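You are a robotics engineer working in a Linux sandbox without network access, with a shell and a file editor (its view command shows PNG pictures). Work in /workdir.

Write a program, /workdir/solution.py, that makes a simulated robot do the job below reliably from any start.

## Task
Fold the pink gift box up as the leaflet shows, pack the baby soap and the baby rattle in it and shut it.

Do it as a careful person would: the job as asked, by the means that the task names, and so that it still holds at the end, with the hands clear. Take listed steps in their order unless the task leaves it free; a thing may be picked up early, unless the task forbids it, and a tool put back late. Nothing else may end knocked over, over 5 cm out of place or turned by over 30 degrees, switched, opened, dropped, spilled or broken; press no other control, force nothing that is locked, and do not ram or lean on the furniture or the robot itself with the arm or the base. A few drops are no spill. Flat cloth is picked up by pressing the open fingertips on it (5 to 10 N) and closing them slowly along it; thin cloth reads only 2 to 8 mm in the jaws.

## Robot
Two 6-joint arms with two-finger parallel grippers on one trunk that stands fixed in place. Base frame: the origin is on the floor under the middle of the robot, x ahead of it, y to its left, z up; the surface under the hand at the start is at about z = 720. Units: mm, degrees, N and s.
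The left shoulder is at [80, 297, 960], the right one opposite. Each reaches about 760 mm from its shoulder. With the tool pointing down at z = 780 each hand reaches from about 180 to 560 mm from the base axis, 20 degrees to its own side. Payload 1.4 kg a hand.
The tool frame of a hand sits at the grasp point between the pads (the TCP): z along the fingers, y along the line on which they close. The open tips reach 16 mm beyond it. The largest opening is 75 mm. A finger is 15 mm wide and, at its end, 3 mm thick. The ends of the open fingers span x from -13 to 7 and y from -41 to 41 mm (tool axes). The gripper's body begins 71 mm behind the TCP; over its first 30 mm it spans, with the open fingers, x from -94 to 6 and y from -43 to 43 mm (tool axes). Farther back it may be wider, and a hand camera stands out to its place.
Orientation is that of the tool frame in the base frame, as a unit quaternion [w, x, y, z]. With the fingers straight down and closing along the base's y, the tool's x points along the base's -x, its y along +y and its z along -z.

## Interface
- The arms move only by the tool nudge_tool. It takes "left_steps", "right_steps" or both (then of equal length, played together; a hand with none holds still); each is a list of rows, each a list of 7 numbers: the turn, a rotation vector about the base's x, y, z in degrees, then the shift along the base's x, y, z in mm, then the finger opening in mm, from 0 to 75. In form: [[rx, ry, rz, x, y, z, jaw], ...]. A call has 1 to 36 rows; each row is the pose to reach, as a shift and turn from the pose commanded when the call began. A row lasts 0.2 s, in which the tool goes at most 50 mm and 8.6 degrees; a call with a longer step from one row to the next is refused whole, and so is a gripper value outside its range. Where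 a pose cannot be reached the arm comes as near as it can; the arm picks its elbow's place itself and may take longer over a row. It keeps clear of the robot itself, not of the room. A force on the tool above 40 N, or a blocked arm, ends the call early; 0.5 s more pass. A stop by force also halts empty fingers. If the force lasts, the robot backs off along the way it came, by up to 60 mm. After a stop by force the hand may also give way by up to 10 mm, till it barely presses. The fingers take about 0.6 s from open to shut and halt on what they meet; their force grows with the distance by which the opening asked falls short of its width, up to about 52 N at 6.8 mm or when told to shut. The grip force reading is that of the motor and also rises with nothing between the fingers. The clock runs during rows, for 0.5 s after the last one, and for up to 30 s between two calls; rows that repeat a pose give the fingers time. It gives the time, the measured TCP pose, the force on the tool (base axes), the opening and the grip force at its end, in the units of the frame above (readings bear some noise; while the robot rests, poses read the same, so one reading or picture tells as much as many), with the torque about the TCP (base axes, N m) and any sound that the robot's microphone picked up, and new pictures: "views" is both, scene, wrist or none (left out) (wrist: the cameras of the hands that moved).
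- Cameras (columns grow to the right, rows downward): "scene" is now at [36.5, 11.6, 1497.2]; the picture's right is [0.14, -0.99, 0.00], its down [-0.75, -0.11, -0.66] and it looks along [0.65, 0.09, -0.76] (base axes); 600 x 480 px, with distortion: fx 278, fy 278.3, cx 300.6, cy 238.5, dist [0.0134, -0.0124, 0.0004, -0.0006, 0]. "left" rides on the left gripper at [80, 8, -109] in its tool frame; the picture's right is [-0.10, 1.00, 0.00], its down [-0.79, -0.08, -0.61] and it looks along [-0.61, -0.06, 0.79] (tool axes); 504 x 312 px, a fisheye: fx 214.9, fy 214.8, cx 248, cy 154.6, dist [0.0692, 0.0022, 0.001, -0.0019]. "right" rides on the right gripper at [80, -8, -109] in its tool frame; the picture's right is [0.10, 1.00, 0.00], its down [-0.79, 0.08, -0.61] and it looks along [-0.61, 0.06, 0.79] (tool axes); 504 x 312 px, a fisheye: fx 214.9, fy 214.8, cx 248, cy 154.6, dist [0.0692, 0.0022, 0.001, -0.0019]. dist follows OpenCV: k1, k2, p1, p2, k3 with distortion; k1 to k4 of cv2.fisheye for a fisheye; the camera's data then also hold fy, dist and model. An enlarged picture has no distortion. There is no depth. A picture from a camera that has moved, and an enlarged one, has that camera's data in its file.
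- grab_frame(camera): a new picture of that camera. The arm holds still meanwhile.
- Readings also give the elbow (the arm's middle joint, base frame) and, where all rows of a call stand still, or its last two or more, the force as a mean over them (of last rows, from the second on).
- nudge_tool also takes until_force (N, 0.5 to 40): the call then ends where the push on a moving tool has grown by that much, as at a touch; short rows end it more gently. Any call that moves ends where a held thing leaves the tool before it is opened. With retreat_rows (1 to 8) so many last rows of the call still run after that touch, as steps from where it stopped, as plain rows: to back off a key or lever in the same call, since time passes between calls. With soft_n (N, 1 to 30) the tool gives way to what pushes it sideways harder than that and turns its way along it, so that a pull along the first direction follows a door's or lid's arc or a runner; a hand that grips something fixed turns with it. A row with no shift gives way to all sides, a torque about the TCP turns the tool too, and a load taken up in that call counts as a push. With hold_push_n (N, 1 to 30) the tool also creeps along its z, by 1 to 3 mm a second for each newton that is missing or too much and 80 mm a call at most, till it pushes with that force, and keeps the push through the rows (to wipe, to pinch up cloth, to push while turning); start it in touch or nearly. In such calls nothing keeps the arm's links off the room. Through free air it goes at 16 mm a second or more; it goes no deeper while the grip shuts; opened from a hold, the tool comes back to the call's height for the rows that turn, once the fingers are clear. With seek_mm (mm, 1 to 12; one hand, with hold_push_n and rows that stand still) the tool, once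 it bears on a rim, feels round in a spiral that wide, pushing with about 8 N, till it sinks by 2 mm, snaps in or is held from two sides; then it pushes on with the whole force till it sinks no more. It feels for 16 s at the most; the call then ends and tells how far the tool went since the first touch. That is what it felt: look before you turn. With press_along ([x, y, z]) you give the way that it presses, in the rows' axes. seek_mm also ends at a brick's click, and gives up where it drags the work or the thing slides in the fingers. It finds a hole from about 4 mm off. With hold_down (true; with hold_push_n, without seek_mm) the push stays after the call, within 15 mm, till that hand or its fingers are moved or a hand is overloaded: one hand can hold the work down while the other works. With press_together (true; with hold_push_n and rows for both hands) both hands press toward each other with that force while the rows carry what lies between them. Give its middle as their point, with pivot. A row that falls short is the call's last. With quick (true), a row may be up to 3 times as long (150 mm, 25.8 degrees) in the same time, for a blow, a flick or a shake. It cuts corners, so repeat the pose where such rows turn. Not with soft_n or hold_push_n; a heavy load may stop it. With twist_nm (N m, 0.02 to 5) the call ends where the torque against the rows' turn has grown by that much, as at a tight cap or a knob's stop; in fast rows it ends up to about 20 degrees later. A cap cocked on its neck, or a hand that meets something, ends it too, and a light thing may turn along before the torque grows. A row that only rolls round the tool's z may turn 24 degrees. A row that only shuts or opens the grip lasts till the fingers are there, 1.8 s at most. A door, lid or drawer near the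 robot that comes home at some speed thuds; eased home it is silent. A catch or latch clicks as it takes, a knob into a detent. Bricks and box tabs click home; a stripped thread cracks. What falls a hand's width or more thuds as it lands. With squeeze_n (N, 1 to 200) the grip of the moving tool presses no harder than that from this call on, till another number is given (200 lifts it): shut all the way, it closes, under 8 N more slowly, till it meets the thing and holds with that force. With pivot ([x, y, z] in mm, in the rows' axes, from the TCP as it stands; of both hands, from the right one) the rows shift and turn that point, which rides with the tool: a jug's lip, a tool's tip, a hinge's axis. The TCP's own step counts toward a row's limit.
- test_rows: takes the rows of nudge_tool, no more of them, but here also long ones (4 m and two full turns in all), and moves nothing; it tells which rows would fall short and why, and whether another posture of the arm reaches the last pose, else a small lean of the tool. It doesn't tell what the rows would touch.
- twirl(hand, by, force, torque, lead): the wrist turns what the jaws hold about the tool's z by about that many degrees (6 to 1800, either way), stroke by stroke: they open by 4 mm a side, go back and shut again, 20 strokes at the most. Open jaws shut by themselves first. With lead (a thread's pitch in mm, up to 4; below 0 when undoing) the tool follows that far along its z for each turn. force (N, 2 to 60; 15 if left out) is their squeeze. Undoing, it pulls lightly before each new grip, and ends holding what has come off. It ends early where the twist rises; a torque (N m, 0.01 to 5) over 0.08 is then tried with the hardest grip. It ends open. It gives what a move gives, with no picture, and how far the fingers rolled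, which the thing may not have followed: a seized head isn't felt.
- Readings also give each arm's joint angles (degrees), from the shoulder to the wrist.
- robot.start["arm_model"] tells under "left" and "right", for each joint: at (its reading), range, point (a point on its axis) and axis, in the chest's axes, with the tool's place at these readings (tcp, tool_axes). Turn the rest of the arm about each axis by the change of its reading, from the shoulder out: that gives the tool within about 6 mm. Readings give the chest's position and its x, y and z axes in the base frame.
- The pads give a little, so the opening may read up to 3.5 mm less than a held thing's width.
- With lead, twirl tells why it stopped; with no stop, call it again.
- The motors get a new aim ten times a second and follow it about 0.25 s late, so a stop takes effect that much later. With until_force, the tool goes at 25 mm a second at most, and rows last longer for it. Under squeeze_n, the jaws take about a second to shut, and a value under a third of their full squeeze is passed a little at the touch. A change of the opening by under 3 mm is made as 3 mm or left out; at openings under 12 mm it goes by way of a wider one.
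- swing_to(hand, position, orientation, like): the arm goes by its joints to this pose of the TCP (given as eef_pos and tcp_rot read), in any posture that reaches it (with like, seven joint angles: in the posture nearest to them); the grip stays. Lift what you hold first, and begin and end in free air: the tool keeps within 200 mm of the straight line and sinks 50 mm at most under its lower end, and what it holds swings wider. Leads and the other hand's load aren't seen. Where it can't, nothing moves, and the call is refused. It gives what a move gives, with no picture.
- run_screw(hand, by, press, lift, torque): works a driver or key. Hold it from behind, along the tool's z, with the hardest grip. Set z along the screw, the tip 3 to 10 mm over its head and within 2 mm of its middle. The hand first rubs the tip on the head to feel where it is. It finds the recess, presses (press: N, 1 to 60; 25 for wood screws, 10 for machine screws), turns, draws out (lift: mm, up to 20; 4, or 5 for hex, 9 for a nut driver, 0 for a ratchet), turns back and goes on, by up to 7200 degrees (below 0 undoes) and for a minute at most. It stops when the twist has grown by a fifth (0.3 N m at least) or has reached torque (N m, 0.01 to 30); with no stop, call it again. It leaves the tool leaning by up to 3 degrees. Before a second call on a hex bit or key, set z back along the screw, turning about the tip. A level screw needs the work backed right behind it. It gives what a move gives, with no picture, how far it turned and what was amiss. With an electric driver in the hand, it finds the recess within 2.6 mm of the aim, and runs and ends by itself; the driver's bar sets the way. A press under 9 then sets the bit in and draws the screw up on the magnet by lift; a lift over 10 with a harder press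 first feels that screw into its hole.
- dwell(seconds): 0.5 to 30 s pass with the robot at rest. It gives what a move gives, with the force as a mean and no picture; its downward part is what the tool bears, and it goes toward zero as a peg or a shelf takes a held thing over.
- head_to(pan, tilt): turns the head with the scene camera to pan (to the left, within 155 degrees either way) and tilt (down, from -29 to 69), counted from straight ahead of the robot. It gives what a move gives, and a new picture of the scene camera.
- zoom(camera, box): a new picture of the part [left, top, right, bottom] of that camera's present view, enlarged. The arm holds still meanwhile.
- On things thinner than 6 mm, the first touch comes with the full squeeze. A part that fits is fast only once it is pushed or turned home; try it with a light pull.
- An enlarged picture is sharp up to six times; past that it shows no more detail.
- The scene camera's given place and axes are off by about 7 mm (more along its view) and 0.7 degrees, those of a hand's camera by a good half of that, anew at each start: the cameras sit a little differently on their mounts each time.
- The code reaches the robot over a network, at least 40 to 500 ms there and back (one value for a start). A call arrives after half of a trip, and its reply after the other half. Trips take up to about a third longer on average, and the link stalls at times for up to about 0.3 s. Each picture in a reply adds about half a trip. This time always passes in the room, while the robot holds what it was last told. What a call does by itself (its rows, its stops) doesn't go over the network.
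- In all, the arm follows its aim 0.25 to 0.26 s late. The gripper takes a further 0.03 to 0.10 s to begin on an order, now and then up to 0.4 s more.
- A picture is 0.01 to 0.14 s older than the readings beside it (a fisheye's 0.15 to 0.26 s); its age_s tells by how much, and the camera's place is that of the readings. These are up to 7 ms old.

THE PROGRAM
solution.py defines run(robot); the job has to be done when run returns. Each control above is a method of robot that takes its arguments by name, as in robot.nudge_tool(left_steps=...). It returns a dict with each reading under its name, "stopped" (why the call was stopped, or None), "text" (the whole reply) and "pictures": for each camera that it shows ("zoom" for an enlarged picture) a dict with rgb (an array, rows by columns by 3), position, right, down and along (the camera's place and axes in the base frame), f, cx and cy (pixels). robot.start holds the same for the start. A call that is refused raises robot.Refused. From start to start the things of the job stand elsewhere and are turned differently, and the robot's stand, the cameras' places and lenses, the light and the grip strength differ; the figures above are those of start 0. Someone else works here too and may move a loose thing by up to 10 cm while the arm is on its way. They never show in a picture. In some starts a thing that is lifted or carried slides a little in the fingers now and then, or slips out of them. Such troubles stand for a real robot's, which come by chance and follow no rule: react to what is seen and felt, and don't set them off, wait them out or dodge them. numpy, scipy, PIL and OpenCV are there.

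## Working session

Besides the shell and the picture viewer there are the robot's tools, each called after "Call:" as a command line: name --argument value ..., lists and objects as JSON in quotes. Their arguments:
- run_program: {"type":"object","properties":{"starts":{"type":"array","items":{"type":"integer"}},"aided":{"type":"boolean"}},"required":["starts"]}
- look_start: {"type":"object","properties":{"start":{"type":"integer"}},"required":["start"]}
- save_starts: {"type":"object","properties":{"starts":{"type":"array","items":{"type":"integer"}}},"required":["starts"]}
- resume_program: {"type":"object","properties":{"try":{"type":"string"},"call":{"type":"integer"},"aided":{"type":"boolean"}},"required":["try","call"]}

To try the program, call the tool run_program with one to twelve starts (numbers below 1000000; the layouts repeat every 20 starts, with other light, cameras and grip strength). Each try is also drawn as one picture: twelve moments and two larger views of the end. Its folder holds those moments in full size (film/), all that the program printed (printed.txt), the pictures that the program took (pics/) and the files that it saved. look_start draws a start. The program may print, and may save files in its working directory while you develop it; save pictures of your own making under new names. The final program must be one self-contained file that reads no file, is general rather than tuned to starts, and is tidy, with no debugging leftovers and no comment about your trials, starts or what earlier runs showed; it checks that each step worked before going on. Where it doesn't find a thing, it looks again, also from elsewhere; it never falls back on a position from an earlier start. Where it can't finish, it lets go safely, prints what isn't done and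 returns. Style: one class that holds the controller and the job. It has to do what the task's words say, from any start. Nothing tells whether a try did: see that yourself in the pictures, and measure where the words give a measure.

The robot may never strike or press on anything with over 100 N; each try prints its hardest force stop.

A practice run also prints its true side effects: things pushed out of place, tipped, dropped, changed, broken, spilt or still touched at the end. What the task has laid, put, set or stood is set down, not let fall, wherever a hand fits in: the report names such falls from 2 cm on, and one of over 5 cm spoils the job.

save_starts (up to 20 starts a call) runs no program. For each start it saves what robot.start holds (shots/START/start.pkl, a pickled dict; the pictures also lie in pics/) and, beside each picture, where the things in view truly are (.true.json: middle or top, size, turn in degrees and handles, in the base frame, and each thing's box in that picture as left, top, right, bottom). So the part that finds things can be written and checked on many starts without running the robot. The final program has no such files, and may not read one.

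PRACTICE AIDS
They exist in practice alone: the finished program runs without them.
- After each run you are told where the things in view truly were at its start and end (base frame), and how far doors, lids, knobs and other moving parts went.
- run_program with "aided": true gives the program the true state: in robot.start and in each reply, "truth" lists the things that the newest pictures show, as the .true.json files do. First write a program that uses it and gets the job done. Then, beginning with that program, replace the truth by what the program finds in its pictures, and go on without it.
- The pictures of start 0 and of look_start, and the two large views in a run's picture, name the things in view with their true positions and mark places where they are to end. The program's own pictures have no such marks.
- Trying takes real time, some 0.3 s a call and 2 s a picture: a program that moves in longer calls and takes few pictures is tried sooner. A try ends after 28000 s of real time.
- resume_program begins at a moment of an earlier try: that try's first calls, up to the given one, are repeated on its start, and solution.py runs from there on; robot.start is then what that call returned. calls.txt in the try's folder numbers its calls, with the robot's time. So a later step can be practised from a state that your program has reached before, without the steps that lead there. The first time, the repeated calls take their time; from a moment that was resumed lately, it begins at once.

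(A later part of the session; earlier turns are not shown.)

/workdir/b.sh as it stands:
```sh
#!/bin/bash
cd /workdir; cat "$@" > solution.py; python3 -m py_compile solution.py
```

```bash
cd /workdir; sed -n 340,362p src/00_head.py; cat src/30_fold.py
```

```text
def raised_card(frames):
    """Points all over those parts of the card that stand up from the table."""
    points = np.vstack([(np.argwhere(mask.T[::3, ::3]) * 3 - 300) @ R[:, :2].T + R[:, 2] * CARD / 2 + t
                        for mask, R, t in zip(MASKS, *frames)])
    return points[points[:, 2] > TABLE + 8]


def laid_at(points, place, height):
    """Points of a frame that lies on the table at this x, y and turn, in the base frame."""
    return points @ turn(z=place[2])[:, :2].T + [*place[:2], TABLE + height]


def first_hit(frames, eye, points):
    """Where the rays from the eye meet the card first: 1 at the points, infinite if they miss."""
    origins = np.einsum('ni,nij->nj', eye - frames[1], frames[0])[:, None]
    rays = (points - eye) @ frames[0]
    far = (CARD * (origins[..., 2] > CARD / 2) - origins[..., 2]) / (rays[..., 2] + 1e-9)
    cell = np.clip(origins + far[..., None] * rays + 300.5, 0, 599).astype(int)
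    hit = MASKS[np.arange(len(PANELS))[:, None], cell[..., 1], cell[..., 0]] & (far > 0)
    return np.where(hit, far, np.inf).min(0)

    # Holding and moving the box

    def hover(self, hand, pose):
        """Swing to a pose of the box frame, and make sure from there that the box still lies as it did."""
        self.swing(hand, self.placed(pose))
        place = self.place
        self.look(hand)
        if abs(self.place - place).max() > 15:
            raise RuntimeError('the box has been moved')

    def rise(self, hand, height=100):
        """Take the load off the hand and lift it to at least this height."""
        unloaded = vary(hand.way, force=ZERO)
        self.go(hand, [unloaded, vary(unloaded, UP * max(0, TABLE + height - unloaded.p[2]))], speed=15)

    def hold(self, hand, pose):
        """Press the card to the table."""
        unloaded = vary(pose, force=ZERO)
        self.hover(hand, vary(unloaded, UP * 80))
        self.work(hand, [vary(unloaded, UP * 10)], speed=15)
        self.work(hand, [unloaded, pose], speed=3)

    def drag_blank(self, goal):
        """Press on the flat box and slide it toward the goal. To turn it takes both hands, far apart."""
        change = wrap(goal - self.place)
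        if norm(change[:2]) > 30:
            change = np.r_[capped(change[:2], 110), 0]
            choices = [[(hand, pressing((x, y), 19))] for x in (0, -35, 35) for y in (40, 0, 90, -50, 150)
                       for hand in self.hands]
        else:
            change[2] = np.clip(change[2], -20, 20)
            choices = [[(self.left, pressing(front, 17)), (self.right, pressing(back, 17))]
                       for back in ((0, 230), (-55, 195), (55, 195), (-55, 150), (0, 135))
                       for front in ((0, -150), (0, -95))]
        ends = [(place, raised_card(panel_frames(place, self.angles))) for place in (self.place, self.place + change)]
        grips = next((grips for grips in choices if all(
            self.can_reach(hand, [self.placed(vary(pose, UP * lift), place) for lift in (0, 80)], card)
            for hand, pose in grips for place, card in ends)), None)
        if grips is None:
            raise RuntimeError('no hand can reach the box')
        for hand, pose in grips:
            self.hold(hand, pose)
        pulls = {hand.name: capped(self.placed(pose, self.place + change).p - hand.way.p, 10) / 2
                 for hand, pose in grips}
        for share in (0.25, 0.5, 0.75, 1, 1, 1, 1):
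            poses = [(hand, self.placed(pose, self.place + share * change)) for hand, pose in grips]
            self.play(*[(hand, self.line(hand, [vary(pose, force=pose.force + pulls[hand.name])] * 2))
                        for hand, pose in poses])
            pulls = {hand.name: capped(pulls[hand.name] + self.shortfall(hand) * [1, 1, 0] / 7, 13)
                     for hand, _ in grips}
        self.play(*[(hand, self.line(hand, [vary(pose, force=ZERO)])) for hand, pose in poses])
        self.place = self.place + change
        for hand, _ in grips:
            self.rise(hand)
            self.park(hand)
        self.look(slack=8)

    def carry_tray(self, goal):
        """Take the box by its finished front wall and slide it to the goal."""
        self.clamp_front(0)
        self.place = goal
        self.work(self.left, [astride_front(23, 10, squeeze=9)] * 2, speed=4, turning=2)
        self.unclamp()
        self.park(self.left)
        self.look(slack=8)

    # Folding a panel with one hand

    def land(self, hand, name):
        """Set the open fingers down astride the crease and the panel; gives the inner one's inset."""
        inset = min(64, SPAN - 4 - width_to_edge(name, 0, 0, self.angles[name]))
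        self.work(hand, [straddle(name, inset, -2.2, SPAN, lift=10)], speed=20)
        self.work(hand, [straddle(name, inset, -2.2, SPAN), straddle(name, inset, -2.2, SPAN, pin=21, press=6)], 3.4)
        return inset

    def pinch_up(self, hand, name):
        """Pinch a nearly flat panel's edge and roll the hand to lift it."""
        start, length, top = self.angles[name], FOLDS[name][2], 36
        edge = width_to_edge(name, 0, 0, start)
        inset = self.land(hand, name)
        self.work(hand, [straddle(name, inset, -2.2, inset + edge, squeeze=squeeze, pin=21, press=6)
                         for squeeze in (4, 9, 9)], squeeze_n=13 if start < 6 else 10)
        inset, poses = self.opening(hand) + TIP_GAP - edge, []
        for roll in np.linspace(-2.2, top, 11)[1:]:
            slope = np.degrees(np.arcsin(min(0.707, sind(start + 2) + inset * sind(roll) / length)))
            poses.append(straddle(name, inset, roll, width_to_edge(name, inset, roll, roll + slope),
                                  squeeze=8, pin=27 - 4 * roll / top))
        self.work(hand, poses)
        self.work(hand, [straddle(name, inset, top, self.opening(hand) + TIP_GAP, pin=22),
                         straddle(name, inset, top - 8, SPAN, pin=19), straddle(name, inset, 8, SPAN, pin=17),
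                         straddle(name, inset, 8, SPAN), straddle(name, inset, 8, SPAN, lift=8)], 8, 6)

    def sweep_over(self, hand, name, bend, seconds, most_press):
        """Push a raised panel over to `bend` and hold it; tells whether the fingers' span allowed that."""
        start, top = self.angles[name], 38
        inset = self.land(hand, name)
        in_full = inset > FOLDS[name][2] + 2 or bend < 127
        if not in_full:
            bend, seconds = min(bend, 145 if inset > 44 else 126), 0
        poses = []
        for k in np.linspace(0, 1, 9):
            roll = top * max(0, (k - 0.25) / 0.75)
            angle = start + (min(bend, 90 + top) - start) * k
            poses.append(straddle(name, inset, roll, width_to_edge(name, inset, roll, angle), pin=22, press=4 * k))
        lever, over = inset * sind(top) + 1, []
        for angle in np.linspace(134, bend, 2 + int((bend - 136) / 6)) if bend > 134 else []:
            press = min(most_press, 8 + (angle - 134) * 0.67)
            x, z = lever * heading(angle) + CARD / 2 * heading(angle - 90) + [inset, -2.5]
            pose = straddle(name, inset, np.degrees(np.arctan2(z, x)), np.hypot(x, z), pin=27 - press, press=press)
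            over.append(vary(pose, force=pose.force - 0.1 * press * np.r_[FOLDS[name][1], 0]))
        self.work(hand, poses + over + (poses + over)[-1:], squeeze_n=25)
        if seconds:
            self.wait(seconds)
        self.work(hand, over[-2::-1][::2] + poses[:1:-2] + [straddle(name, inset, 0, SPAN, pin=19),
                  straddle(name, inset, 0, SPAN), straddle(name, inset, 0, SPAN, lift=8)], 10, 6)
        return in_full

    def fold_up(self, hand, name, goal, bend, seconds=0, most_press=0):
        """Fold a panel, stage by stage, till it stays at the goal's angle or more."""
        ears = [other for other, panel in PANELS.items() if panel.parent == name]
        for stage in range(11):
            if stage == 0 or hand.adrift:
                self.rise(hand)
                self.hover(hand, straddle(name, 20, -2.2, SPAN, lift=80))
            start = self.angles[name]
            if start >= goal:
                self.rise(hand)
                return
            self.unsure = {name: (start - 14, min(start + 70, 110)), **{ear: (-50, 5) for ear in ears if start > 55}}
            if start < 32:
                self.pinch_up(hand, name)
            elif self.sweep_over(hand, name, bend, seconds, most_press):
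                bend, most_press = bend + 3, most_press + 2
            self.look(hand)
        raise RuntimeError(f'the {name} does not stay up')

    # Folding the ears

    def at_ear(self, name, angle, lever, jaw, facing, skew=0):
        """The fingers either side of where an ear would be at this angle, `lever` from its crease."""
        sx, sy = np.sign(PANELS[name].outline[0])
        lean, yaw = cosd(self.angles[PANELS[name].parent]), np.clip(angle, skew, 163)
        R = tool_axes(np.cross(-UP, facing * np.array([-sx * sind(yaw), sy * cosd(yaw), 0])))
        tips = [sx * (86.5 + 42 * lean - lever * sind(angle)), sy * (63.4 + lever * cosd(angle)),
                34 + lever * sind(angle) * lean]
        return way(tips - R @ TIP, R, jaw)

    def reach_down(self, hand, name, pose):
        """Bring the fingers down round an ear; tells whether they have got there."""
        self.hover(hand, vary(pose, UP * 55))
        self.unsure = {PANELS[name].parent: (78, 98), name: (-50, 115)}
        self.work(hand, [vary(pose, UP * 55), pose], speed=12)
        return self.shortfall(hand)[2] > -8

    def fork_ear(self, hand, name):
        """Take an ear loosely between the fingers and swing it far past square.

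        The wrist cannot turn that far with a near ear that leans outward, which takes two goes.
        """
        start = self.angles[name]
        if 'left' in name:
            facing, lever, skew, bend, back = 1, 45, 0, 163, 96
        elif start < -8:
            facing, lever, skew, bend, back = 1, 45, 0, 58, 30
        else:
            facing, lever, skew, bend, back = -1, 36, 32, 163, 96

        def fork(angle, jaw):
            return self.at_ear(name, angle, lever, jaw, facing, skew)

        if self.reach_down(hand, name, fork(start, 44)):
            start = max(start, skew)
            self.work(hand, [fork(start, 6)] * 2)
            self.work(hand, [fork(angle, 6) for angle in np.r_[np.linspace(start, bend, 10), bend, bend,
                                                               np.linspace(bend, back, 6)]], 12, 7.5)
            self.work(hand, [fork(back - 12, 26)], turning=7.5)

    def pinch_ear(self, hand, name, bend):
        """Take the corner between an ear and its side in the fingers and squeeze it together."""
        def pinch(angle, reach):
            half = 90 - angle / 2
            jaw = min(OPEN, 2 * reach * sind(half) + CARD / cosd(half) - TIP_GAP)
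            return self.at_ear(name, 180 - half, reach * cosd(half) - 6, jaw, 1 if 'left' in name else -1)

        start = self.angles[name]
        if self.reach_down(hand, name, vary(pinch(start, 26), jaw=OPEN)):
            poses = [pinch(*stage) for stage in np.linspace((start, 30), (bend, 42), 10)]
            self.work(hand, poses + poses[-1:], squeeze_n=25)
            self.work(hand, poses[-2:0:-2] + [vary(pinch(85, 26), jaw=OPEN)], 10, 6)

    def fold_ear(self, hand, name):
        bend = 158
        for _ in range(7):
            if self.angles[name] > 85:
                return
            if self.angles[name] < 62:
                self.fork_ear(hand, name)
            else:
                self.pinch_ear(hand, name, bend)
                bend = min(bend + 5, 172)
            self.rise(hand, 105)
            self.look(hand)
        raise RuntimeError(f'the {name} does not stay in')

    # Folding the front wall

    def push_over(self):
        """Wedge a finger under the inner wall, stand it up with the front wall and tip it over the ears."""
        hand, top, inner = self.left, self.angles['top'], self.angles['inner']

        def push(front, top, inner, overlap, force):
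            edge, along, normal = along_panels((front, 53.2), (top, 6.7), (inner, 51.1))
            if front + top + inner < 45:
                along, normal = heading(135), heading(45)
            return profile(np.maximum(edge - overlap * along - 2 * normal, [-np.inf, 5]), 45, 46.2, force * normal)

        edge = along_panels((self.angles['front'], 53.2), (top, 6.7), (inner, 51.1))[0][0]
        self.hover(hand, profile((edge - 25, 70), 45, 46.2))
        self.unsure = ROLLED
        self.work(hand, [profile((edge - 15, 7), 45, 46.2)], speed=15)
        self.work(hand, [profile((edge - 5, 5), 45, 46.2), push(0, top, inner, 12, 0.5)], speed=4)
        self.work(hand, [push(front, top, inner, overlap, force)
                         for front, overlap, force in ((8, 14, 2), (16, 17, 2.5), (30, 22, 3))])
        self.work(hand, [push(front, top, inner, 26, 3.3) for front in (45, 60, 75, 90)])
        self.work(hand, [push(90, angle, inner, 26, 9) for angle in np.linspace(top, 90, 7)])
        self.work(hand, [push(90, 90, inner + 15, 26, 9)] * 6)
        self.work(hand, [push(front, angle, inner, 26, force) for front, angle, force
                         in ((90, 70, 5), (90, 45, 2), (70, 45, 1), (45, 45, 0), (30, 45, 0))], speed=10)

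    def roll_over(self):
        """Stand the front wall up, draw the inner wall down against it and keep the two squeezed together."""
        hand = self.left

        def fingers(outer, inner, force=(0, 0)):
            y, z = np.subtract(inner, outer)
            pose = profile(outer, np.degrees(np.arctan2(z, y)), np.hypot(y, z), force, at=int(outer[1] > 35))
            return vary(pose, [-38, 0, 0])

        def pushing(outer, force=(0, 0)):
            return fingers(outer, outer + SPAN * heading(45), force)

        self.swing(hand, self.placed(pushing((-140, 60))))
        self.angles.update(front=90, top=82, inner=98)
        self.unsure = ROLLED
        self.work(hand, [pushing((-118, 22)), pushing((-100, 24), (2, 1)), pushing((-92, 29), (3, 2)),
                         pushing((-80, 36), (5, 2)), pushing((-69, 40), (7, 0))])
        self.work(hand, [fingers((-68.2, 36), (-26, 72), (6.5, 0)), fingers((-68.2, 36), (-27, 57), (4, -3))],
                  squeeze_n=45)
        self.work(hand, [fingers((-68.2, 34), (-30, 43), (3, -5)), fingers((-68.2, 30), (-35, 30), (3, -7))])
        self.work(hand, [fingers((-68.2, 27), (-37, 27), (3, -5))] * 2)
        self.set_jaw(hand, 22)
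        self.work(hand, [fingers((-68.2, 27), (-45, 27), (2, 0))])
        self.set_jaw(hand, 0, 5)
        self.work(hand, [vary(fingers((-68.2, 27), (-58, 27), (0, -22)), jaw=0)] * 2)

    def press_tabs(self):
        """Prop the inner wall against the ears with the right hand, and pinch its top down with the left."""
        left, right = self.hands

        def prop(inward=0, up=0, lift=0, back=0, jaw=21):
            pose = profile([0, 5 + lift] - back * heading(-50), 40, 22, end=-1)
            return vary(moved(pose, (50, -42, 0), -10), force=[0, -inward, up], jaw=jaw)

        def cap(inward=0, up=0, lift=0, back=0, jaw=39):
            return vary(profile((-68.2 - back, 19.5 + lift), 65, 40, (inward, up), at=-1), [-15, 0, 0], jaw=jaw)

        free = vary(right.way, force=ZERO)
        self.go(right, [free, vary(free, -110 * free.R[:, 2])], speed=12)
        self.work(right, [prop(back=125)], 12, 7)
        self.work(right, [prop(lift=3, back=15)], speed=12)
        self.work(right, [prop(3.5, 0, lift=3)] * 2 + [prop(7, -8), prop(10, -27)], speed=4)
        self.go(left, [vary(left.way, force=ZERO)] * 2)
        self.set_jaw(left, 24, 4)
        self.go(left, [vary(left.way, UP * 50)], speed=10)
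        self.work(left, [cap(lift=25, back=25)], 12, 7)
        for push in (17, 21, 24):
            self.set_jaw(right, 24.2)
            self.work(left, [cap(lift=8, back=3), cap(3, -4), cap(11, -18)], speed=4)
            self.work(right, [prop(push, -14)] * 2 + [prop(15, -24)])
            self.work(left, [cap(12, -25)] * 2)
            for jaw in (35.5, 32, 28.5):
                if 'click' not in self.heard:
                    self.set_jaw(left, jaw, 3)
            self.together([cap(3, -4, jaw=46), cap(lift=8, back=6, jaw=48)], [prop(10, -27)])
            if 'click' in self.heard:
                break
        self.work(left, [cap(lift=55, back=45)], speed=15)
        self.work(right, [prop(), prop(back=125)], speed=12)

    # Raising the back wall and the lid

    def lift_lid(self):
        """Take the lid by its flap and lift it, so that a finger fits under it afterwards."""
        hand, flap = self.right, self.angles['flap']

        def grip(back, width, lift=0, force=0):
            lean = max(-18, 90 - back - flap)
            point, _, normal = along_panels((back, 175.9), (90 - back - lean, 22 + lift))
            return profile(point - normal * width / 2, lean, width, force * heading(90 - back), at=0, end=-1)

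        start = self.angles['back']
        self.hover(hand, grip(start, 35, 45))
        self.unsure = {'back': (0, 45), 'lid': (0, 20)}
        self.work(hand, [grip(start, 35), grip(start, 2.4), grip(start, 2.4)], speed=12, squeeze_n=25)
        self.work(hand, [grip(back, 2.4, force=0.7 + back / 90) for back in np.r_[np.linspace(start, 50, 6), [50] * 3]],
                  16, 6)
        self.work(hand, [grip(35, 2.4), grip(20, 2.4), grip(20, 35), grip(20, 35, 45)], 16, 6)
        self.work(hand, [profile((-290, 140), 20, 5.2, end=-1)], speed=20)
        self.look(hand)

    def raise_back(self):
        """Wedge the fingers under the lid and push it up till the back wall meets the ears."""
        hand, start, lid = self.right, self.angles['back'], self.angles['lid']

        def fingers(upper_tip, force):
            return profile(upper_tip - 5.2 * heading(55), 55, 5.2, force, at=0, end=-1)

        def wedge(back, overlap, force, gap=0):
            tip = along_panels((back, 53.1), (lid, 122.8))[0] - overlap * heading(126) - 3 * heading(36) - [gap, 0]
            return fingers(np.maximum(tip, [-np.inf, 8.5]), force * heading(36))

        def push(back, force, bent=0, gap=0):
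            point, _, normal = along_panels((back, 53.1), (lid + bent, 85))
            return fingers(point - normal * (3 + gap), force * normal)

        self.swing(hand, self.placed(vary(wedge(start, 16, 0, 45), UP * 50)))
        self.unsure = RAISED
        self.work(hand, [wedge(start, 16, 0, 25), wedge(start, 16, 0)], speed=8)
        self.work(hand, [wedge(start + 6, 20, 1), wedge(start + 14, 26, 1.4), wedge(max(40, start + 20), 33, 1.6),
                         wedge(max(54, start + 25), 33, 1.8)], speed=8)
        self.work(hand, [push(back, 2.2) for back in (65, 75, 85, 90)] + [push(90, 2.6, bent=8)], speed=10)
        self.wait(5)
        self.work(hand, [push(80, 1.5), push(65, 0.5), push(54, 0), push(44, 0, gap=50)], speed=12)

    def clamp_front(self, force):
        """Grip the front wall and bear down, against the tipping that raising the lid brings."""
        self.hover(self.left, astride_front(85, 36))
        self.work(self.left, [astride_front(22, 36)], speed=15)
        self.work(self.left, [astride_front(22, 10, squeeze=9)] * 2, squeeze_n=40)
        self.work(self.left, [vary(astride_front(22, 10, squeeze=9), force=-UP * force, at=TIP - [0, 45, 0])])

    def unclamp(self):
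        unloaded = vary(self.left.way, force=ZERO)
        self.go(self.left, [unloaded, unloaded, vary(unloaded, jaw=36)])
        self.rise(self.left, 110)
```

```bash
cd /workdir; cat src/40_pack.py src/45_shut.py src/50_job.py
```

```text
    # Finding and carrying the things

    @staticmethod
    def find_thing(camera, thing, middle, reach):
        """Search a square of the table for the round mark on a thing, then for its outline round the mark."""
        grid = table_grid(*np.add.outer(middle, [-reach, reach]), 1, THINGS_TOP)
        pixels = project(camera, grid)
        rgb = sample(camera.rgb, pixels)
        tint = thing.tint(*np.moveaxis(rgb, 2, 0)) / (rgb.max(2) + 1)
        tint[sample(camera.clear, pixels) < 0.99] = np.nan
        inner, outer = (np.array([np.roll(tint, np.round(radius * heading(angle)).astype(int), (0, 1))
                                  for angle in range(0, 360, 20)]) for radius in thing.mark + np.array([-2.5, 2.5]))
        contrast = np.sort(np.nan_to_num(inner - outer), 0)[2:9].mean(0)
        x, y, _ = grid[np.unravel_index(contrast.argmax(), contrast.shape)]
        if contrast.max() < 0.13:
            return False
        probes = thing.outline[:, 1:3] + np.array([-2, 2])[:, None, None] * thing.outline[:, 5:]

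        def support(yaw):
            pixels = project(camera, laid_at(probes, (x, y, yaw), thing.rim))
            inside, outside = sample(camera.rgb, pixels)
            step = np.linalg.norm(inside - outside, axis=1) / (np.linalg.norm(inside, axis=1) + 1)
            return np.mean(np.tanh(step / 0.15) * sample(camera.clear, pixels).min(0))

        thing.place = np.array([x, y, max(range(-180, 180), key=support)])
        return True

    def locate(self, thing):
        """Find a thing with the scene camera; failing that, with the hands' cameras from above."""
        side = thing.hand.side
        squares = [] if thing.place is None else [(thing.place[:2], 120)]
        for middle, reach in squares + [((490, y * side), 270) for y in (300, 0, -300)]:
            camera = self.close_up(laid_at(reach * np.array(list(product((-1, 1), repeat=2))), (*middle, 0), 0))
            if self.find_thing(camera, thing, middle, reach):
                return
        for hand, y in product(self.hands[::side], (400, 160)):
            self.swing(hand, way([370, y * hand.side, TABLE + 240], DOWN, OPEN))
            self.wait(0.5)
            found = self.find_thing(self.camera(hand), thing, (470, y * hand.side), 270)
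            self.park(hand)
            if found:
                return
        raise RuntimeError(f'the {thing.name} is not to be seen')

    def is_packed(self, thing):
        outline = laid_at(thing.outline[:, 1:3], thing.place, 0) - [*self.place[:2], TABLE]
        x, y, _ = (outline @ turn(z=self.place[2])).T
        return abs(x).max() < 84 and y.min() > -63 and y.max() < 71

    def seats(self, thing):
        return [(*laid_at(np.array(seat[:2]), self.place, 0)[:2], self.place[2] + seat[2]) for seat in thing.seats]

    def stands(self, thing):
        """Ways to lay a thing down on the barest spot of table beside the workplace."""
        side, step = thing.hand.side, 3
        grid = table_grid((260, 540), (310, 490), step) * [1, side, 1]
        camera = self.close_up(grid)
        pixels = project(camera, grid)
        rgb = sample(camera.rgb, pixels)
        hue = rgb / (rgb.sum(2, keepdims=True) + 1)
        odd = (abs(hue - np.median(hue, (0, 1))).sum(2) > 0.07) | (sample(camera.clear, pixels) < 0.5)
        cost = cv2.blur(odd.astype(np.float32), (35, 45))
        cost += np.hypot(grid[..., 0] - 400, grid[..., 1] - 390 * side) / 2000
        inner = np.s_[22:-22, 22:-22]
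        x, y, _ = grid[inner].reshape(-1, 3)[cost[inner].argmin()]
        offset = (thing.outline[:, 2].min() + thing.outline[:, 2].max()) / 2
        return [(*laid_at(np.array([0, -offset]), (x, y, yaw), 0)[:2], yaw)
                for yaw in (90, -90, 60, 120, -60, -120, 30, 150, -30, -150, 0, 180)]

    def plan_carry(self, thing, goals):
        """A grip, a goal and a height to carry at with which the hand stays in reach and clear of all else.

        Tall things may stand behind this one, so the hand does not reach much beyond it.
        """
        hand, start = thing.hand, thing.place
        obstacles = np.vstack([raised_card(panel_frames(self.place, self.angles))] + [
            laid_at(other.outline[:, 1:3], other.place, THINGS_TOP + CARD)
            for other in self.things if other is not thing and other.place is not None])
        farthest = max(540, laid_at(thing.outline[:, 1:3], start, 0)[:, 0].max() + 30)
        for roll, pitch, (y, yaw, width) in product((0, 9, -9), (10, 0, 22, 34, 45, -15), thing.grips):
            R = turn(z=yaw) @ tool_axes([1, 0, 0]) @ turn(y=-pitch) @ turn(x=roll)
            height = 2.5 + 6 * abs(sind(pitch)) + (width + 12) / 2 * abs(sind(roll))
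            grip = way([0, y, height] - R @ TIP, R, width + 12)
            pick = self.placed(vary(grip, jaw=min(OPEN, width + 26)), start)
            if (hull(pick) @ [1, 0, -0.3]).max() + 0.3 * TABLE > farthest or not self.can_reach(hand, [pick], obstacles):
                continue
            for goal in goals:
                put = self.placed(grip, goal)
                tour = np.array([pick.p, put.p, PARKING * [1, hand.side, 1]])[:, :2]
                under = np.linspace(tour, np.roll(tour, 1, 0), 12).reshape(-1, 2)
                near = np.linalg.norm(obstacles[:, None, :2] - under, axis=2).min(1) < 100
                lift = UP * (obstacles[near, 2].max(initial=TABLE + 10) + 22 - TABLE)
                if self.can_reach(hand, [put, vary(put, lift), vary(pick, lift)], obstacles):
                    return SimpleNamespace(grip=grip, width=width, goal=goal, lift=lift)
        return None

    def touch_down(self, hand, pose, force):
        """Lower the hand to the pose, making up for its sideways lag, till it bears on something.

        Gives the pose at which it then stands without a load, and how far above the given one that is.
        """
        self.go(hand, [vary(pose, UP * 45), vary(pose, UP * 26)], speed=10)
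        pose = vary(pose, capped(self.shortfall(hand) * [1, 1, 0], 10))
        self.go(hand, [vary(pose, UP * 8)])
        self.go(hand, [vary(pose, force=-UP * force)] * 2, speed=3)
        floor = -self.shortfall(hand)[2]
        return vary(pose, UP * floor), floor

    def pick_up(self, thing, plan):
        """Look at the thing once more from close by, grip it and lift it; tells whether it was still there."""
        hand, seen = thing.hand, thing.place
        pick = self.placed(vary(plan.grip, jaw=OPEN), seen)
        above = vary(pick, plan.lift if plan.lift[2] > 110 else -110 * pick.R[:, 2])
        self.swing(hand, vary(above, [min(0, 400 - above.p[0]), 0, max(0, TABLE + 150 - above.p[2])]))
        self.go(hand, [above], speed=15)
        self.wait(0.5)
        if not self.find_thing(self.camera(hand), thing, seen[:2], 70) or abs(wrap(thing.place - seen)).max() > 20:
            return False
        pick = self.placed(vary(plan.grip, jaw=min(OPEN, plan.width + 26)), thing.place)
        self.go(hand, [vary(pick, UP * 60)], speed=15)
        down, floor = self.touch_down(hand, vary(pick, -UP * 2.5), 8)
        if floor > 10:
            raise RuntimeError(f'the fingers have not got down beside the {thing.name}')
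        self.go(hand, [vary(down, UP * 2.5)] * 2)
        self.set_jaw(hand, 0, squeeze_n=thing.squeeze)
        self.set_jaw(hand, 0, 4)
        self.check_grip(thing, plan)
        hand.loaded = True
        self.go(hand, [vary(hand.way, UP * 15)], speed=4)
        self.go(hand, [vary(pick, plan.lift, jaw=0)], speed=12)
        self.check_grip(thing, plan)
        return True

    def check_grip(self, thing, plan):
        if abs(self.opening(thing.hand) - plan.width) > 6:
            raise RuntimeError(f'the {thing.name} is not between the fingers')

    def put_down(self, thing, plan):
        hand, put = thing.hand, self.placed(vary(plan.grip, jaw=0), plan.goal)
        self.swing(hand, vary(put, plan.lift))
        self.check_grip(thing, plan)
        down, _ = self.touch_down(hand, put, 4)
        self.go(hand, [vary(down, -UP)] * 2)
        hand.loaded, thing.place = False, np.array(plan.goal)
        self.set_jaw(hand, plan.grip.jaw, 4)
        self.go(hand, [vary(hand.way, UP * 25)], speed=5)
        self.go(hand, [vary(put, UP * max(70, plan.lift[2]), jaw=plan.grip.jaw)], speed=15)

    def carry(self, thing, into_box):
        """Move a thing into the box if that is asked and one grip will do, or else to a stand."""
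        plan = into_box and self.plan_carry(thing, self.seats(thing)) or self.plan_carry(thing, self.stands(thing))
        if not plan:
            raise RuntimeError(f'the {thing.name} is out of reach')
        if self.pick_up(thing, plan):
            self.put_down(thing, plan)
        self.park(thing.hand)

    # Shutting the lid

    @staticmethod
    def on_lid(back, lid, along, press=0.0, drag=0.0, at=-1.0, gap=0.0, heel=0.0):
        """The open right hand with its front fingertip `along` the lid and the other raised by `heel`."""
        point, outward, normal = along_panels((back, 53.1), (lid, along))
        lean = min(55, 180 - back - lid - heel)
        return profile(point - normal * (2 + gap) - SPAN * heading(lean), lean, SPAN,
                       press * normal + drag * outward, at=at, end=-1)

    def set_stop(self):
        """Bear down on the front wall with the upper finger of the left hand, the lower one before the wall."""
        hand, stop = self.left, profile((-72, 36.5), 62, 24, at=-1)
        self.hover(hand, vary(stop, [0, -35, 50]))
        for _ in range(3):
            self.work(hand, [vary(stop, [0, -20, 7])], speed=15)
            self.work(hand, [vary(stop, UP * 7)] * 2 + [stop, vary(stop, force=[0, 2, -10])], speed=3)
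            if self.shortfall(hand)[2] < 8:
                self.work(hand, [vary(stop, force=[0, 4, -22])])
            if self.shortfall(hand)[2] < 8:
                return stop
            self.work(hand, [vary(stop, [0, -20, -10])])
            stop = vary(stop, [0, 3, 0])
        raise RuntimeError('the left hand slips off the front wall')

    def lower_lid(self):
        """With the left hand as a stop at the front wall, push the lid over till its wings are in."""
        left, right, lid = self.left, self.right, self.angles['lid']
        stop = self.set_stop()
        self.unsure = {'flap': (10, 80)}
        self.swing(right, self.placed(self.on_lid(54, lid, 72, gap=45)))
        self.work(right, [self.on_lid(54, lid, 72)], speed=12)
        self.work(left, [vary(stop, force=[0, 7, -22])])
        self.work(right, [self.on_lid(back, max(lid, bent), 72, press, heel=4)
                          for back, bent, press in ((65, 5, 1), (75, 10, 1.5), (85, 16, 2), (90, 22, 2.4))])
        self.work(right, [self.on_lid(90, angle, 66.5 + angle / 4, 3, 1, heel=4) for angle in (30, 40, 50, 58)])
        _, y, z = self.fingertip(right, -1)
        along = 81 + np.clip(8 - (66.7 - y) * sind(58) - (z - 54.7) * cosd(58), -5, 15)
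        self.work(right, [self.on_lid(90, 60, along, 3, 1, heel=heel) for heel in (4, 0)])
        self.work(right, [self.on_lid(90, 60, along, 6, at=0), self.pin_lid(60, 0)])
        self.angles.update(back=90, lid=60)
        self.work(left, [vary(stop, force=[0, 4, -12]), stop, vary(stop, [0, -45, 15]), vary(stop, [0, -50, 62])], 12)

    def pin_lid(self, lid, flap):
        """The right hand pins the box at the lid's hinge, the harder the farther the flap is bent."""
        press = np.interp(flap, [80, 104], [9, 19])
        return self.on_lid(90, lid, 84, press, np.interp(flap, [80, 104], [-2, -1]), 1 - 4.4 / press)

    def check_pin(self):
        """Make sure that the right hand's rear finger is on the lid and that the lid is still half open."""
        rear, front = self.fingertip(self.right, -1), self.fingertip(self.right, 1)
        if rear[1] > 67 or rear[2] < 51 or front[2] < 85:
            raise RuntimeError('the right hand has slipped on the lid')

    def tuck_flap(self):
        """Bend the flap under with the left hand while the right lowers it past the front wall."""
        left, right, rest, lean = self.left, self.right, self.angles['flap'], 62

        def tuck(lid, flap, gap=0, share=1.0):
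            point, _, normal = (v * [-1, 1] for v in along_panels((90, 53.1), (lid, 122.8), (flap, 36)))
            slope, ahead = lid + flap - 90, np.interp(flap, [rest, 80, 95, 104], [5, 14, 10, 0])
            force = share * 0.17 * np.clip(flap - rest, 0, 0.4 * flap + 9) / cosd(ahead) * heading(slope + ahead - 90)
            tip = point - 3 * normal - np.interp(slope - lean, [-8, 8], [0, 5.2]) * heading(lean)
            return profile(tip - gap * heading(lean - 90), lean, 5.2, force, at=0)

        self.unsure = {'flap': (0, 110)}
        self.work(left, [vary(tuck(60, rest, 20), UP * 10), vary(tuck(60, rest), UP * 4)], speed=12)
        for low, high in ((rest, 75), (75, 90), (90, 104)):
            flaps = np.linspace(low, high, 6)[1:]
            self.together([tuck(60, flap) for flap in flaps], [self.pin_lid(60, flap) for flap in flaps], 99, 99)
            if high < 100:
                self.check_pin()
        for lids in np.split(np.linspace(61.5, 72, 8), 2):
            self.together([tuck(lid, 104.5) for lid in lids], [self.pin_lid(lid, 104) for lid in lids], 99, 99)
        self.together([tuck(72, 100, 3, share) for share in (0.7, 0.4, 0.1)]
                      + [vary(tuck(72, 100, gap, 0), UP * gap * 0.4) for gap in (12, 25, 45)],
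                      [self.pin_lid(74, flap) for flap in (98, 90, 80, 80, 80, 80)], 99, 99)
        self.angles.update(lid=74, flap=98)

    def press_lid(self):
        self.work(self.right, [self.on_lid(90, lid, 84, 11, at=0) for lid in (78, 84, 90, 90)])
        self.work(self.right, [self.on_lid(90, 90, 84), self.on_lid(90, 90, 84, gap=70)], speed=10)
        self.angles.update(back=88, lid=93, flap=87)

    # The job

    def centre_box(self, slack=(16, 25, 4)):
        """Slide the box to the workplace unless it lies near enough."""
        for _ in range(7):
            if (abs(wrap(self.place - WORKPLACE)) < slack).all():
                return
            (self.carry_tray if self.angles['front'] > 84 else self.drag_blank)(WORKPLACE)
        raise RuntimeError('the box does not follow the hands')

    def get_bearings(self):
        self.calibrate_scene()
        self.calibrate(4)

    def make_room(self):
        """Lay the things aside, out of the way of the blank and of the hands that fold it."""
        for thing in self.things:
            for _ in range(5):
                self.locate(thing)
                if abs(thing.place[1]) > 345:
                    break
                self.carry(thing, into_box=False)
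            else:
                raise RuntimeError(f'the {thing.name} is still in the way')

    def lay_out_blank(self):
        self.look(slack=8)
        self.centre_box((10, 12, 3))
        self.calibrate(len(SURVEY))

    def fold_sides(self):
        """Fold up both sides. The inner wall is lifted a little first, so that a finger fits under it later."""
        for name, *how in (('inner', 7, 124), ('right side', 88, 158, 6, 17), ('left side', 88, 158, 6, 17)):
            self.look()
            if self.angles[name] < how[0]:
                self.centre_box()
                self.fold_up(self.left, name, *how)
        self.park(self.left)

    def fold_ears(self):
        """Fold in the ears at each end with one hand, while the other holds the box."""
        for end, hand, holder, spot in (
                ('back', self.right, self.left, pressing((0, -95), 17, turn(x=28) @ tool_axes([0, -1, 0]))),
                ('front', self.left, self.right, pressing((0, 200), 16, jaw=OPEN))):
            self.look()
            self.centre_box()
            self.hold(holder, spot)
            for side in ('right', 'left'):
                self.fold_ear(hand, f'{side} {end} ear')
            self.park(hand)
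            self.rise(holder)
            self.park(holder)

    def front_is_locked(self):
        self.look()
        return 'click' in self.heard and self.angles['front'] > 84

    def fold_front(self):
        """Raise the front wall, roll it over the ears and make sure that its tabs have clicked home."""
        if not self.front_is_locked():
            self.centre_box((12, 20, 3))
            self.hold(self.right, pressing((11, 22), 20, turn(z=14) @ tool_axes([-1, 0, 0]) @ turn(y=28)))
            self.heard = ''
            if self.angles['front'] < 20:
                self.push_over()
            self.roll_over()
            if 'click' in self.heard:
                self.unclamp()
                self.rise(self.right)
            else:
                self.press_tabs()
            self.park(self.right)
            self.park(self.left)
            if not self.front_is_locked():
                raise RuntimeError('the tabs have not clicked home')
        self.angles.update(dict.fromkeys(('front', 'right side', 'left side', 'right front ear', 'left front ear'), 90),
                           top=82, inner=98)

    def fold_wings_and_flap(self):
        for name, *how in (('right wing', 86, 158, 5, 10), ('left wing', 86, 158, 5, 10), ('flap', 55, 107, 7)):
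            self.look()
            if self.angles[name] < how[0]:
                self.centre_box((14, 20, 3))
                self.fold_up(self.right, name, *how)
                self.park(self.right)

    def fold_back(self):
        """Raise the back wall. It springs back half way till the shut lid holds it."""
        self.look()
        self.centre_box((10, 12, 3))
        self.clamp_front(10)
        if self.angles['back'] + self.angles['lid'] < 10:
            self.lift_lid()
        self.raise_back()
        self.unclamp()
        self.park(self.left)
        self.park(self.right)
        self.look()
        if self.angles['back'] < 28:
            raise RuntimeError('the back wall has not come up')

    def pack(self):
        for _ in range(8):
            self.look()
            self.centre_box((20, 25, 8))
            for thing in self.things:
                self.locate(thing)
            outside = [thing for thing in self.things if not self.is_packed(thing)]
            if not outside:
                return
            self.carry(outside[0], into_box=True)
        raise RuntimeError('the things do not lie in the box')

    def shut(self):
        """Lower the lid, tuck its flap in and press it home; then see that it stays so by itself."""
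        self.look()
        if self.angles['back'] + self.angles['lid'] < 174:
            self.centre_box()
            self.lower_lid()
            self.look(self.left)
            self.check_pin()
            self.tuck_flap()
            self.look(self.left)
            if self.angles['flap'] < 78:
                raise RuntimeError('the flap has stayed outside')
            self.press_lid()
            self.park(self.left)
            self.park(self.right)
        self.wait(10)
        self.look()
        if self.angles['back'] + self.angles['lid'] < 174:
            raise RuntimeError('the lid does not stay shut')

    def let_go(self):
        """From wherever the hands are: lower what they still carry, open them a little and draw them back."""
        for hand in self.hands:
            hand.q = self.readings(hand)
            hand.way = way(*true_pose(hand, hand.q), hand.way.jaw)
            hand.aim = hand.q, hand.way.jaw
        for hand in self.hands:
            loaded, hand.loaded = hand.loaded, False
            with suppress(RuntimeError, self.robot.Refused):
                if loaded and self.opening(hand) > 8:
                    self.go(hand, [vary(hand.way, UP * (TABLE + 21 - hand.way.p[2]))], until_force=12)
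            with suppress(RuntimeError, self.robot.Refused):
                hand.q = self.readings(hand)
                hand.way = way(*true_pose(hand, hand.q), min(OPEN, self.opening(hand) + 14))
                self.set_jaw(hand, hand.way.jaw, 4)
                if hand.way.p[2] < TABLE + 170:
                    self.go(hand, [vary(hand.way, -40 * hand.way.R[:, 2])])
                    self.rise(hand, 130)
        for hand in self.hands:
            with suppress(RuntimeError, self.robot.Refused):
                self.park(hand)

    def run(self):
        steps = {'find the box': self.get_bearings, 'make room': self.make_room, 'lay out the blank': self.lay_out_blank,
                 'fold up the sides': self.fold_sides, 'fold in the ears': self.fold_ears,
                 'lock the front wall': self.fold_front, 'fold the wings and the flap': self.fold_wings_and_flap,
                 'raise the back wall': self.fold_back, 'pack the things': self.pack, 'shut the lid': self.shut}
        for number, (name, step) in enumerate(steps.items()):
            for _ in range(5):
                try:
                    step()
                    break
                except (RuntimeError, self.robot.Refused) as trouble:
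                    print(f'Trouble in the step "{name}": {trouble}')
                    self.let_go()
            else:
                print('Not done:', '; '.join(list(steps)[number:]))
                return
        print('The box is folded, packed and shut.')


def run(robot):
    GiftBoxJob(robot).run()
```

```bash
cd /workdir; cat src/20_sight.py; cat dev/j3.py
```

```text
    # Seeing the box

    def camera(self, hand=None, window=None):
        """A new picture of a hand's camera or else the scene camera, with its calibrated place."""
        name = hand.name if hand else 'scene'
        if window is None:
            picture = self.robot.grab_frame(camera=name)['pictures'][name]
        else:
            picture = self.robot.zoom(camera=name, box=[int(v) for v in window])['pictures']['zoom']
        if hand:
            p, R = self.felt_pose(hand)
            p, R = p + R @ hand.mount[0], R @ hand.mount[1]
        else:
            p = picture['position'] + self.head_shift
            R = self.head_turn @ squared_up([picture[key] for key in ('right', 'down', 'along')])
        return self.developed(picture, p, R, hand)

    @staticmethod
    def developed(picture, p, R, hand):
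        """A camera with its picture's pinkness and the part that the robot itself does not hide."""
        rgb = cv2.GaussianBlur(picture['rgb'].astype(np.float32), (0, 0), 0.8)
        pink, bright = rgb @ np.float32([1, -2, 1]), rgb.max(2)
        black = (bright < 0.37 * np.percentile(bright, 85)) & (pink < 12)
        black = cv2.morphologyEx(black.astype(np.uint8), cv2.MORPH_OPEN, np.ones((6, 6), np.uint8))
        clear = 1 - cv2.dilate(black, np.ones((7, 7), np.uint8), borderValue=1).astype(np.float32)
        camera = SimpleNamespace(p=p, R=R, lens=picture, rgb=rgb, pink=pink, clear=clear, hand=hand)
        if not hand:
            cv2.fillPoly(clear, [np.round(project(camera, UNDER_CHEST)).astype(np.int32)], 0)
        return camera

    def close_up(self, points, margin=8):
        """An enlarged scene picture that holds the points."""
        pixels = project(self.overview, np.reshape(points, (-1, 3)))
        middle, half = (pixels.max(0) + pixels.min(0)) / 2, np.ptp(pixels, axis=0) / 2 + margin
        size = np.array(self.overview.pink.shape[::-1])
        half = size * np.clip(max(half / size), 1 / 12, 1 / 2)
        middle = np.clip(middle, half, size - half)
        return self.camera(window=np.r_[middle - half, middle + half])

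    def find_box(self, camera):
        """Search the table for the box's outline; gives its x, y and turn."""
        step, reach = 4.0, 320
        grid = table_grid((150 - reach, 700 + reach), (-400 - reach, 400 + reach), step, CARD)
        pixels = project(camera, grid)
        pink = sample(np.clip(camera.pink / PINK - 1, -1, 1) * camera.clear, pixels)
        pink *= (grid - camera.p) @ camera.R[:, 2] > 0
        guess = self.place if self.place is not None else [400, 0]
        best = -np.inf, None
        for yaw in range(0, 360, 3):
            shape = np.zeros((int(2 * reach / step),) * 2, np.uint8)
            for points in corners(panel_frames([*guess[:2], yaw], self.angles)):
                rays = points - camera.p
                shadow = camera.p + rays * (TABLE + CARD - camera.p[2]) / rays[:, 2:]
                cells = (shadow[:, :2] - guess[:2] + reach) / step
                cv2.fillPoly(shape, [np.round(cells[:, ::-1]).astype(np.int32)], 1)
            template = 2 * shape.astype(np.float32) - cv2.dilate(shape, np.ones((13, 13), np.uint8))
            score = cv2.matchTemplate(pink, template, cv2.TM_CCORR) / abs(template).sum()
            score -= 0 if self.place is None else abs(wrap(yaw - self.place[2])) / 1000
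            cell = np.unravel_index(score.argmax(), score.shape)
            if score[cell] > best[0]:
                best = score[cell], np.r_[grid[cell][:2] + reach, yaw]
        return best[1]

    def fit(self, cameras, reaches, slack, loose=(), camera_slack=None):
        """Fit the box's place, its angles and the cameras' places to the cut edges in the pictures.

        `slack` is how far the box may be from where it is thought to be, `loose` the same for
        panels' angles, `camera_slack` for the cameras (mm, degrees). Gives the share of the
        edges in view that were found, and the information on all unknowns.
        """
        loose = dict(loose)
        spread = [slack, slack, slack / 2] + [loose.get(name, 0.01) for name in PANELS]
        for camera in cameras:
            spread += list(np.repeat(camera_slack or ((1.5, 0.4) if camera.hand else (0.01, 0.001)), 3))
        prior, moved, first = 1 / np.square(spread), np.zeros(len(spread)), 3 + len(PANELS)
        for reach in reaches:
            frames = panel_frames(self.place, self.angles)
            blocks, misses, looked = [], [], 0
            for k, camera in enumerate(cameras):
                points, number, pixels, normals, found = match_edges(camera, frames, reach)
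                points, number, pixels, normals = (v[found] for v in (points, number, pixels, normals))
                miss, *shifted = (((project(camera, points + shift) - pixels) * normals).sum(1)
                                  for shift in np.r_[[ZERO], np.eye(3) * 0.01])
                slope = (np.array(shifted) - miss).T / 0.01
                block = np.zeros((len(miss), len(spread)))
                block[:, :2] = slope[:, :2]
                block[:, 2] = np.radians(np.cross(points - frames[1][0], slope)[:, 2])
                for j, (panel, R, t) in enumerate(zip(PANELS.values(), *frames)):
                    moment = np.cross(points - R @ panel.pivot - t, slope) @ R @ panel.axis
                    block[:, 3 + j] = np.radians(moment) * MOVES[number, j]
                block[:, first + 6 * k:][:, :6] = -np.c_[slope, np.radians(np.cross(points - camera.p, slope))]
                blocks.append(block)
                misses.append(miss)
                looked += len(found)
            J, miss, scale, step = np.vstack(blocks), np.concatenate(misses), max(0.6, reach / 4), 0 * moved
            for _ in range(5):
                weight = 0.25 / (scale ** 2 + (miss + J @ step) ** 2)
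                information = J.T @ (J * weight[:, None]) + np.diag(prior)
                step = -np.linalg.solve(information, J.T @ (weight * miss) + prior * moved)
            moved += step
            self.place = self.place + step[:3]
            self.angles = {name: angle + change for (name, angle), change in zip(self.angles.items(), step[3:])}
            for camera, change in zip(cameras, step[first:].reshape(-1, 6)):
                camera.p, camera.R = camera.p + change[:3], turn(*change[3:]) @ camera.R
        return np.sum(abs(miss + J @ step) < 1) / max(looked, 20), information

    def scan(self, cameras, unsure):
        """Try each unsure panel at all angles in its range, and keep the one that the pictures bear out."""
        for name, (low, high) in unsure.items():
            later = [k for k, other in enumerate(PANELS) if other in unsure and name in lineage(other)[1:]]
            own = MOVES[:, list(PANELS).index(name)] & ~MOVES[:, later].any(1)
            wanted = own[EDGES[:, 0].astype(int)]

            def support(angle):
                frames = panel_frames(self.place, {**self.angles, name: angle})
                return sum(edge_support(camera, frames, wanted) for camera in cameras)

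            self.angles[name] = max(np.arange(low, high + 1, 2.0), key=support)

    def rough_angles(self):
        """The unsure angles' ranges, narrowed by the box's silhouette if a whole chain of panels is unsure."""
        chain = [name for name in ('front', 'top', 'back', 'lid') if name in self.unsure][-2:]
        if len(chain) < 2:
            return self.unsure
        view, ranges = self.camera(), dict(self.unsure)

        def covered(angles):
            return pink_covered(view, panel_frames(self.place, {**self.angles, **dict(zip(chain, angles))}))

        for name, angle in zip(chain, max(product(*(np.linspace(*ranges[name], 24) for name in chain)), key=covered)):
            self.angles[name], ranges[name] = angle, np.clip([angle - 8, angle + 8], *ranges[name])
        return ranges

    def track(self, cameras, unsure, slack):
        """Bring the box's place and its unsure angles up to date; tells whether the pictures agree."""
        loose = {name: 3 for name, angle in self.angles.items() if abs(angle) > 1 or name in unsure}
        known = {name: angle for name, angle in self.angles.items() if name not in unsure}
        self.fit(cameras, (3 * slack, 2 * slack, 6, 4), slack, {**loose, **dict.fromkeys(unsure, 40)})
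        self.angles.update(known)
        self.scan(cameras, unsure)
        share, _ = self.fit(cameras, (5, 3, 2, 2), slack, loose)
        self.angles.update(known)
        return share > 0.4

    def box_close_up(self, margin=8):
        return self.close_up(np.vstack(corners(panel_frames(self.place, self.angles))), margin)

    def look(self, hand=None, slack=4):
        """Measure the box anew, with the panels for which `self.unsure` gives a range of angles."""
        self.wait(0.5)
        if not hand and self.angles['back'] > 5:
            self.unsure = {**self.unsure, **RAISED}
        place, angles = self.place, self.angles
        midway = {name: np.mean(limits) for name, limits in self.unsure.items()}
        for searches, guess in ((0, {}), (2, {}), (2, midway)):
            self.angles = {**angles, **guess}
            for _ in range(searches):
                self.place = self.find_box(self.camera())
                self.rough_angles()
            unsure = self.unsure if hand else self.rough_angles()
            cameras = [self.box_close_up(8 + 6 * searches)] + ([self.camera(hand)] if hand and not searches else [])
            if self.track(cameras, unsure, slack + 2 * searches):
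                self.unsure = {}
                return
            self.place, self.angles = place, angles
        raise RuntimeError('the box is not to be seen as it should be')

    # Calibrating the cameras and the arms on the flat blank

    def calibrate_scene(self):
        for hand in self.hands:
            self.park(hand)
        self.head_turn, self.head_shift = np.eye(3), ZERO
        for pan, tilt in ((0, 62), (15, 55), (-15, 55)):
            self.reply = self.robot.head_to(pan=pan, tilt=tilt)
            self.wait(0.5)
            self.overview, self.place = self.camera(), None
            self.place = self.find_box(self.overview)
            camera = self.box_close_up(12)
            p, R = camera.p, camera.R
            if self.fit([camera], (18, 10, 6, 4, 2, 2), 20, camera_slack=(6, 0.6))[0] > 0.5:
                self.head_turn, self.head_shift = camera.R @ R.T, camera.p - p
                return
        raise RuntimeError('the flat box is not to be seen')

    def survey(self, hand):
        """Note where the hand's camera truly is at these readings, by what it sees of the blank."""
        camera, place = self.camera(hand), self.place
        if not hand.views:
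            seen = self.find_box(camera)
            about = turn(z=place[2] - seen[2])
            camera.p, camera.R = about @ (camera.p - [*seen[:2], 0]) + [*place[:2], 0], about @ camera.R
        share, information = self.fit([camera], (20, 14, 10, 6, 4, 3, 2, 2), 0.01, camera_slack=(20, 4))
        if share > 0.5:
            spread = np.linalg.inv(information)[-6:, -6:] + np.diag([0.5] * 3 + [0.02] * 3)
            hand.views.append(SimpleNamespace(q=self.felt_joints(hand), p=camera.p, R=camera.R,
                                              weight=np.linalg.cholesky(np.linalg.inv(spread)).T))
            if len(hand.views) < 3:
                self.calibrate_hands()

    def sight_fingertips(self, hand):
        """Note where the hand's camera sees the ends of its own open fingers."""
        picture = self.robot.zoom(camera=hand.name, box=[168, 100, 328, 200])['pictures']['zoom']
        bright = cv2.GaussianBlur(picture['rgb'].max(2).astype(np.float32), (0, 0), 0.8)
        dark = bright < (np.percentile(bright, 5) + np.median(bright[:len(bright) // 4])) / 2
        dark = cv2.morphologyEx(dark.astype(np.uint8), cv2.MORPH_OPEN, np.ones((3, 3), np.uint8))
        _, labels, sizes, _ = cv2.connectedComponentsWithStats(dark)
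        ends = []
        for label in np.argsort(-sizes[1:, cv2.CC_STAT_AREA])[:2] + 1:
            rows, columns = np.nonzero(labels == label)
            ends.append([columns[rows <= rows.min() + 4].mean(), rows.min()])
        if len(ends) == 2:
            hand.tips.append((np.array(sorted(ends)) - [picture['cx'], picture['cy']]) / picture['f'])

    def calibrate_hands(self):
        """Solve for the arms' errors, the cameras' mounts and the scene camera's error on the table."""
        middle = np.array([*self.place[:2], 0])
        spread = [0.6] * 3 + [2.5] * 3 + [15] * 3 + [0.3, 0.5, 0.3] + [4] * 3 + [0.4] * 3

        def mount(hand, change):
            return hand.given_mount[0] + change[:3], hand.given_mount[1] @ turn(*change[3:])

        @cache
        def hand_misfit(number, own, scene):
            hand, own = self.hands[number], np.array(own)
            about, shift = turn(z=scene[2]), np.r_[scene[:2], 0]
            seat, tilt = mount(hand, own[12:])
            q = np.mean([view.q for view in hand.views] or [hand.home], 0)
            misses = [own / spread, (true_pose(hand, q, own[:12])[0] - forward(hand, q)[0]) / 5]
            if hand.tips:
                rays = (FINGERTIPS - seat) @ tilt
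                misses.append((rays[:, :2] / rays[:, 2:] - np.median(hand.tips, 0)).ravel() / 0.002)
            for view in hand.views:
                p, R = true_pose(hand, view.q, own[:12])
                misses.append(view.weight @ np.r_[p + R @ seat - about @ (view.p - middle) - middle - shift,
                                                  turn_of(R @ tilt @ (about @ view.R).T)])
            return np.concatenate(misses)

        def misfit(unknowns):
            return np.concatenate([unknowns[36:] / [12, 12, 0.7]] + [
                hand_misfit(k, tuple(unknowns[18 * k:][:18]), tuple(unknowns[36:])) for k in (0, 1)])

        unknowns = least_squares(misfit, np.zeros(39), loss='soft_l1', f_scale=2, ftol=1e-3,
                                 x_scale=spread * 2 + [12, 12, 0.7]).x
        about, shift = turn(z=unknowns[38]), np.r_[unknowns[36:38], 0]
        for hand, own in zip(self.hands, unknowns[:36].reshape(2, 18)):
            hand.error, hand.mount = own[:12], mount(hand, own[12:])
            hand.way = way(*true_pose(hand, hand.q), hand.way.jaw)
            for view in hand.views:
                view.p, view.R = about @ (view.p - middle) + middle + shift, about @ view.R
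        eye = self.overview.lens['position']
        self.head_shift = about @ (eye + self.head_shift - middle) + middle + shift - eye
        self.head_turn = about @ self.head_turn
        self.place = self.place + unknowns[36:]

    def calibrate(self, views):
        for hand in self.hands:
            for x, y, z, yaw, roll, pitch in SURVEY[:views]:
                R = turn(z=yaw * hand.side) @ DOWN @ turn(y=-pitch) @ turn(x=roll * hand.side)
                self.swing(hand, way([x, y * hand.side, TABLE + z], R, OPEN))
                self.wait(0.5)
                if len(hand.tips) < 3:
                    self.sight_fingertips(hand)
                self.survey(hand)
            self.park(hand)
        self.calibrate_hands()

def job(s,r):
    trace(s,r); s.run()
```

```bash
cd /workdir; cat dev/tr.sh dev/tq.sh; ls; ls -d */ | head -30; ls runs 2>/dev/null | tail -20; cat b2.sh
```

```text
#!/bin/bash
# tr.sh RUN FROM TO [grep]
awk -v a=$2 -v b=$3 '$1>=a && $1<=b' /workdir/runs/$1/trace.txt | egrep "${4:-.}" | sed 's/  */ /g; s/\[ /[/g; s/\. / /g; s/\.\]/]/g; s/top=82([0-9]*) //; s/inner=98([0-9]*) //' | cut -c1-${W:-190}
#!/bin/bash
# tq.sh RUN [grep]: compact trace
egrep "${2:-.}" /workdir/runs/$1/trace.txt | sed 's/  */ /g; s/\[ /[/g; s/\. / /g; s/\.\]/]/g; s/^\([0-9]*\) [0-9]* \([a-z]\)[a-z_]*:/\1 \2/' | cut -c1-${W:-170}
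__pycache__
b.sh
b2.sh
dev
pics
runs
shots
solution.py
src
start0
__pycache__/
dev/
pics/
runs/
shots/
src/
start0/
050_start6
051_start17
052_start17
053_start17
054_start17
055_start17
056_start17
057_start17
059_start20
059_start22
059_start23
059_start25
059_start26
059_start27
059_start28
059_start30
059_start32
059_start35
059_start36
059_start38
#!/bin/bash
cd /workdir; ./b.sh src/*.py dev/rec.py dev/trace.py "$@"
```

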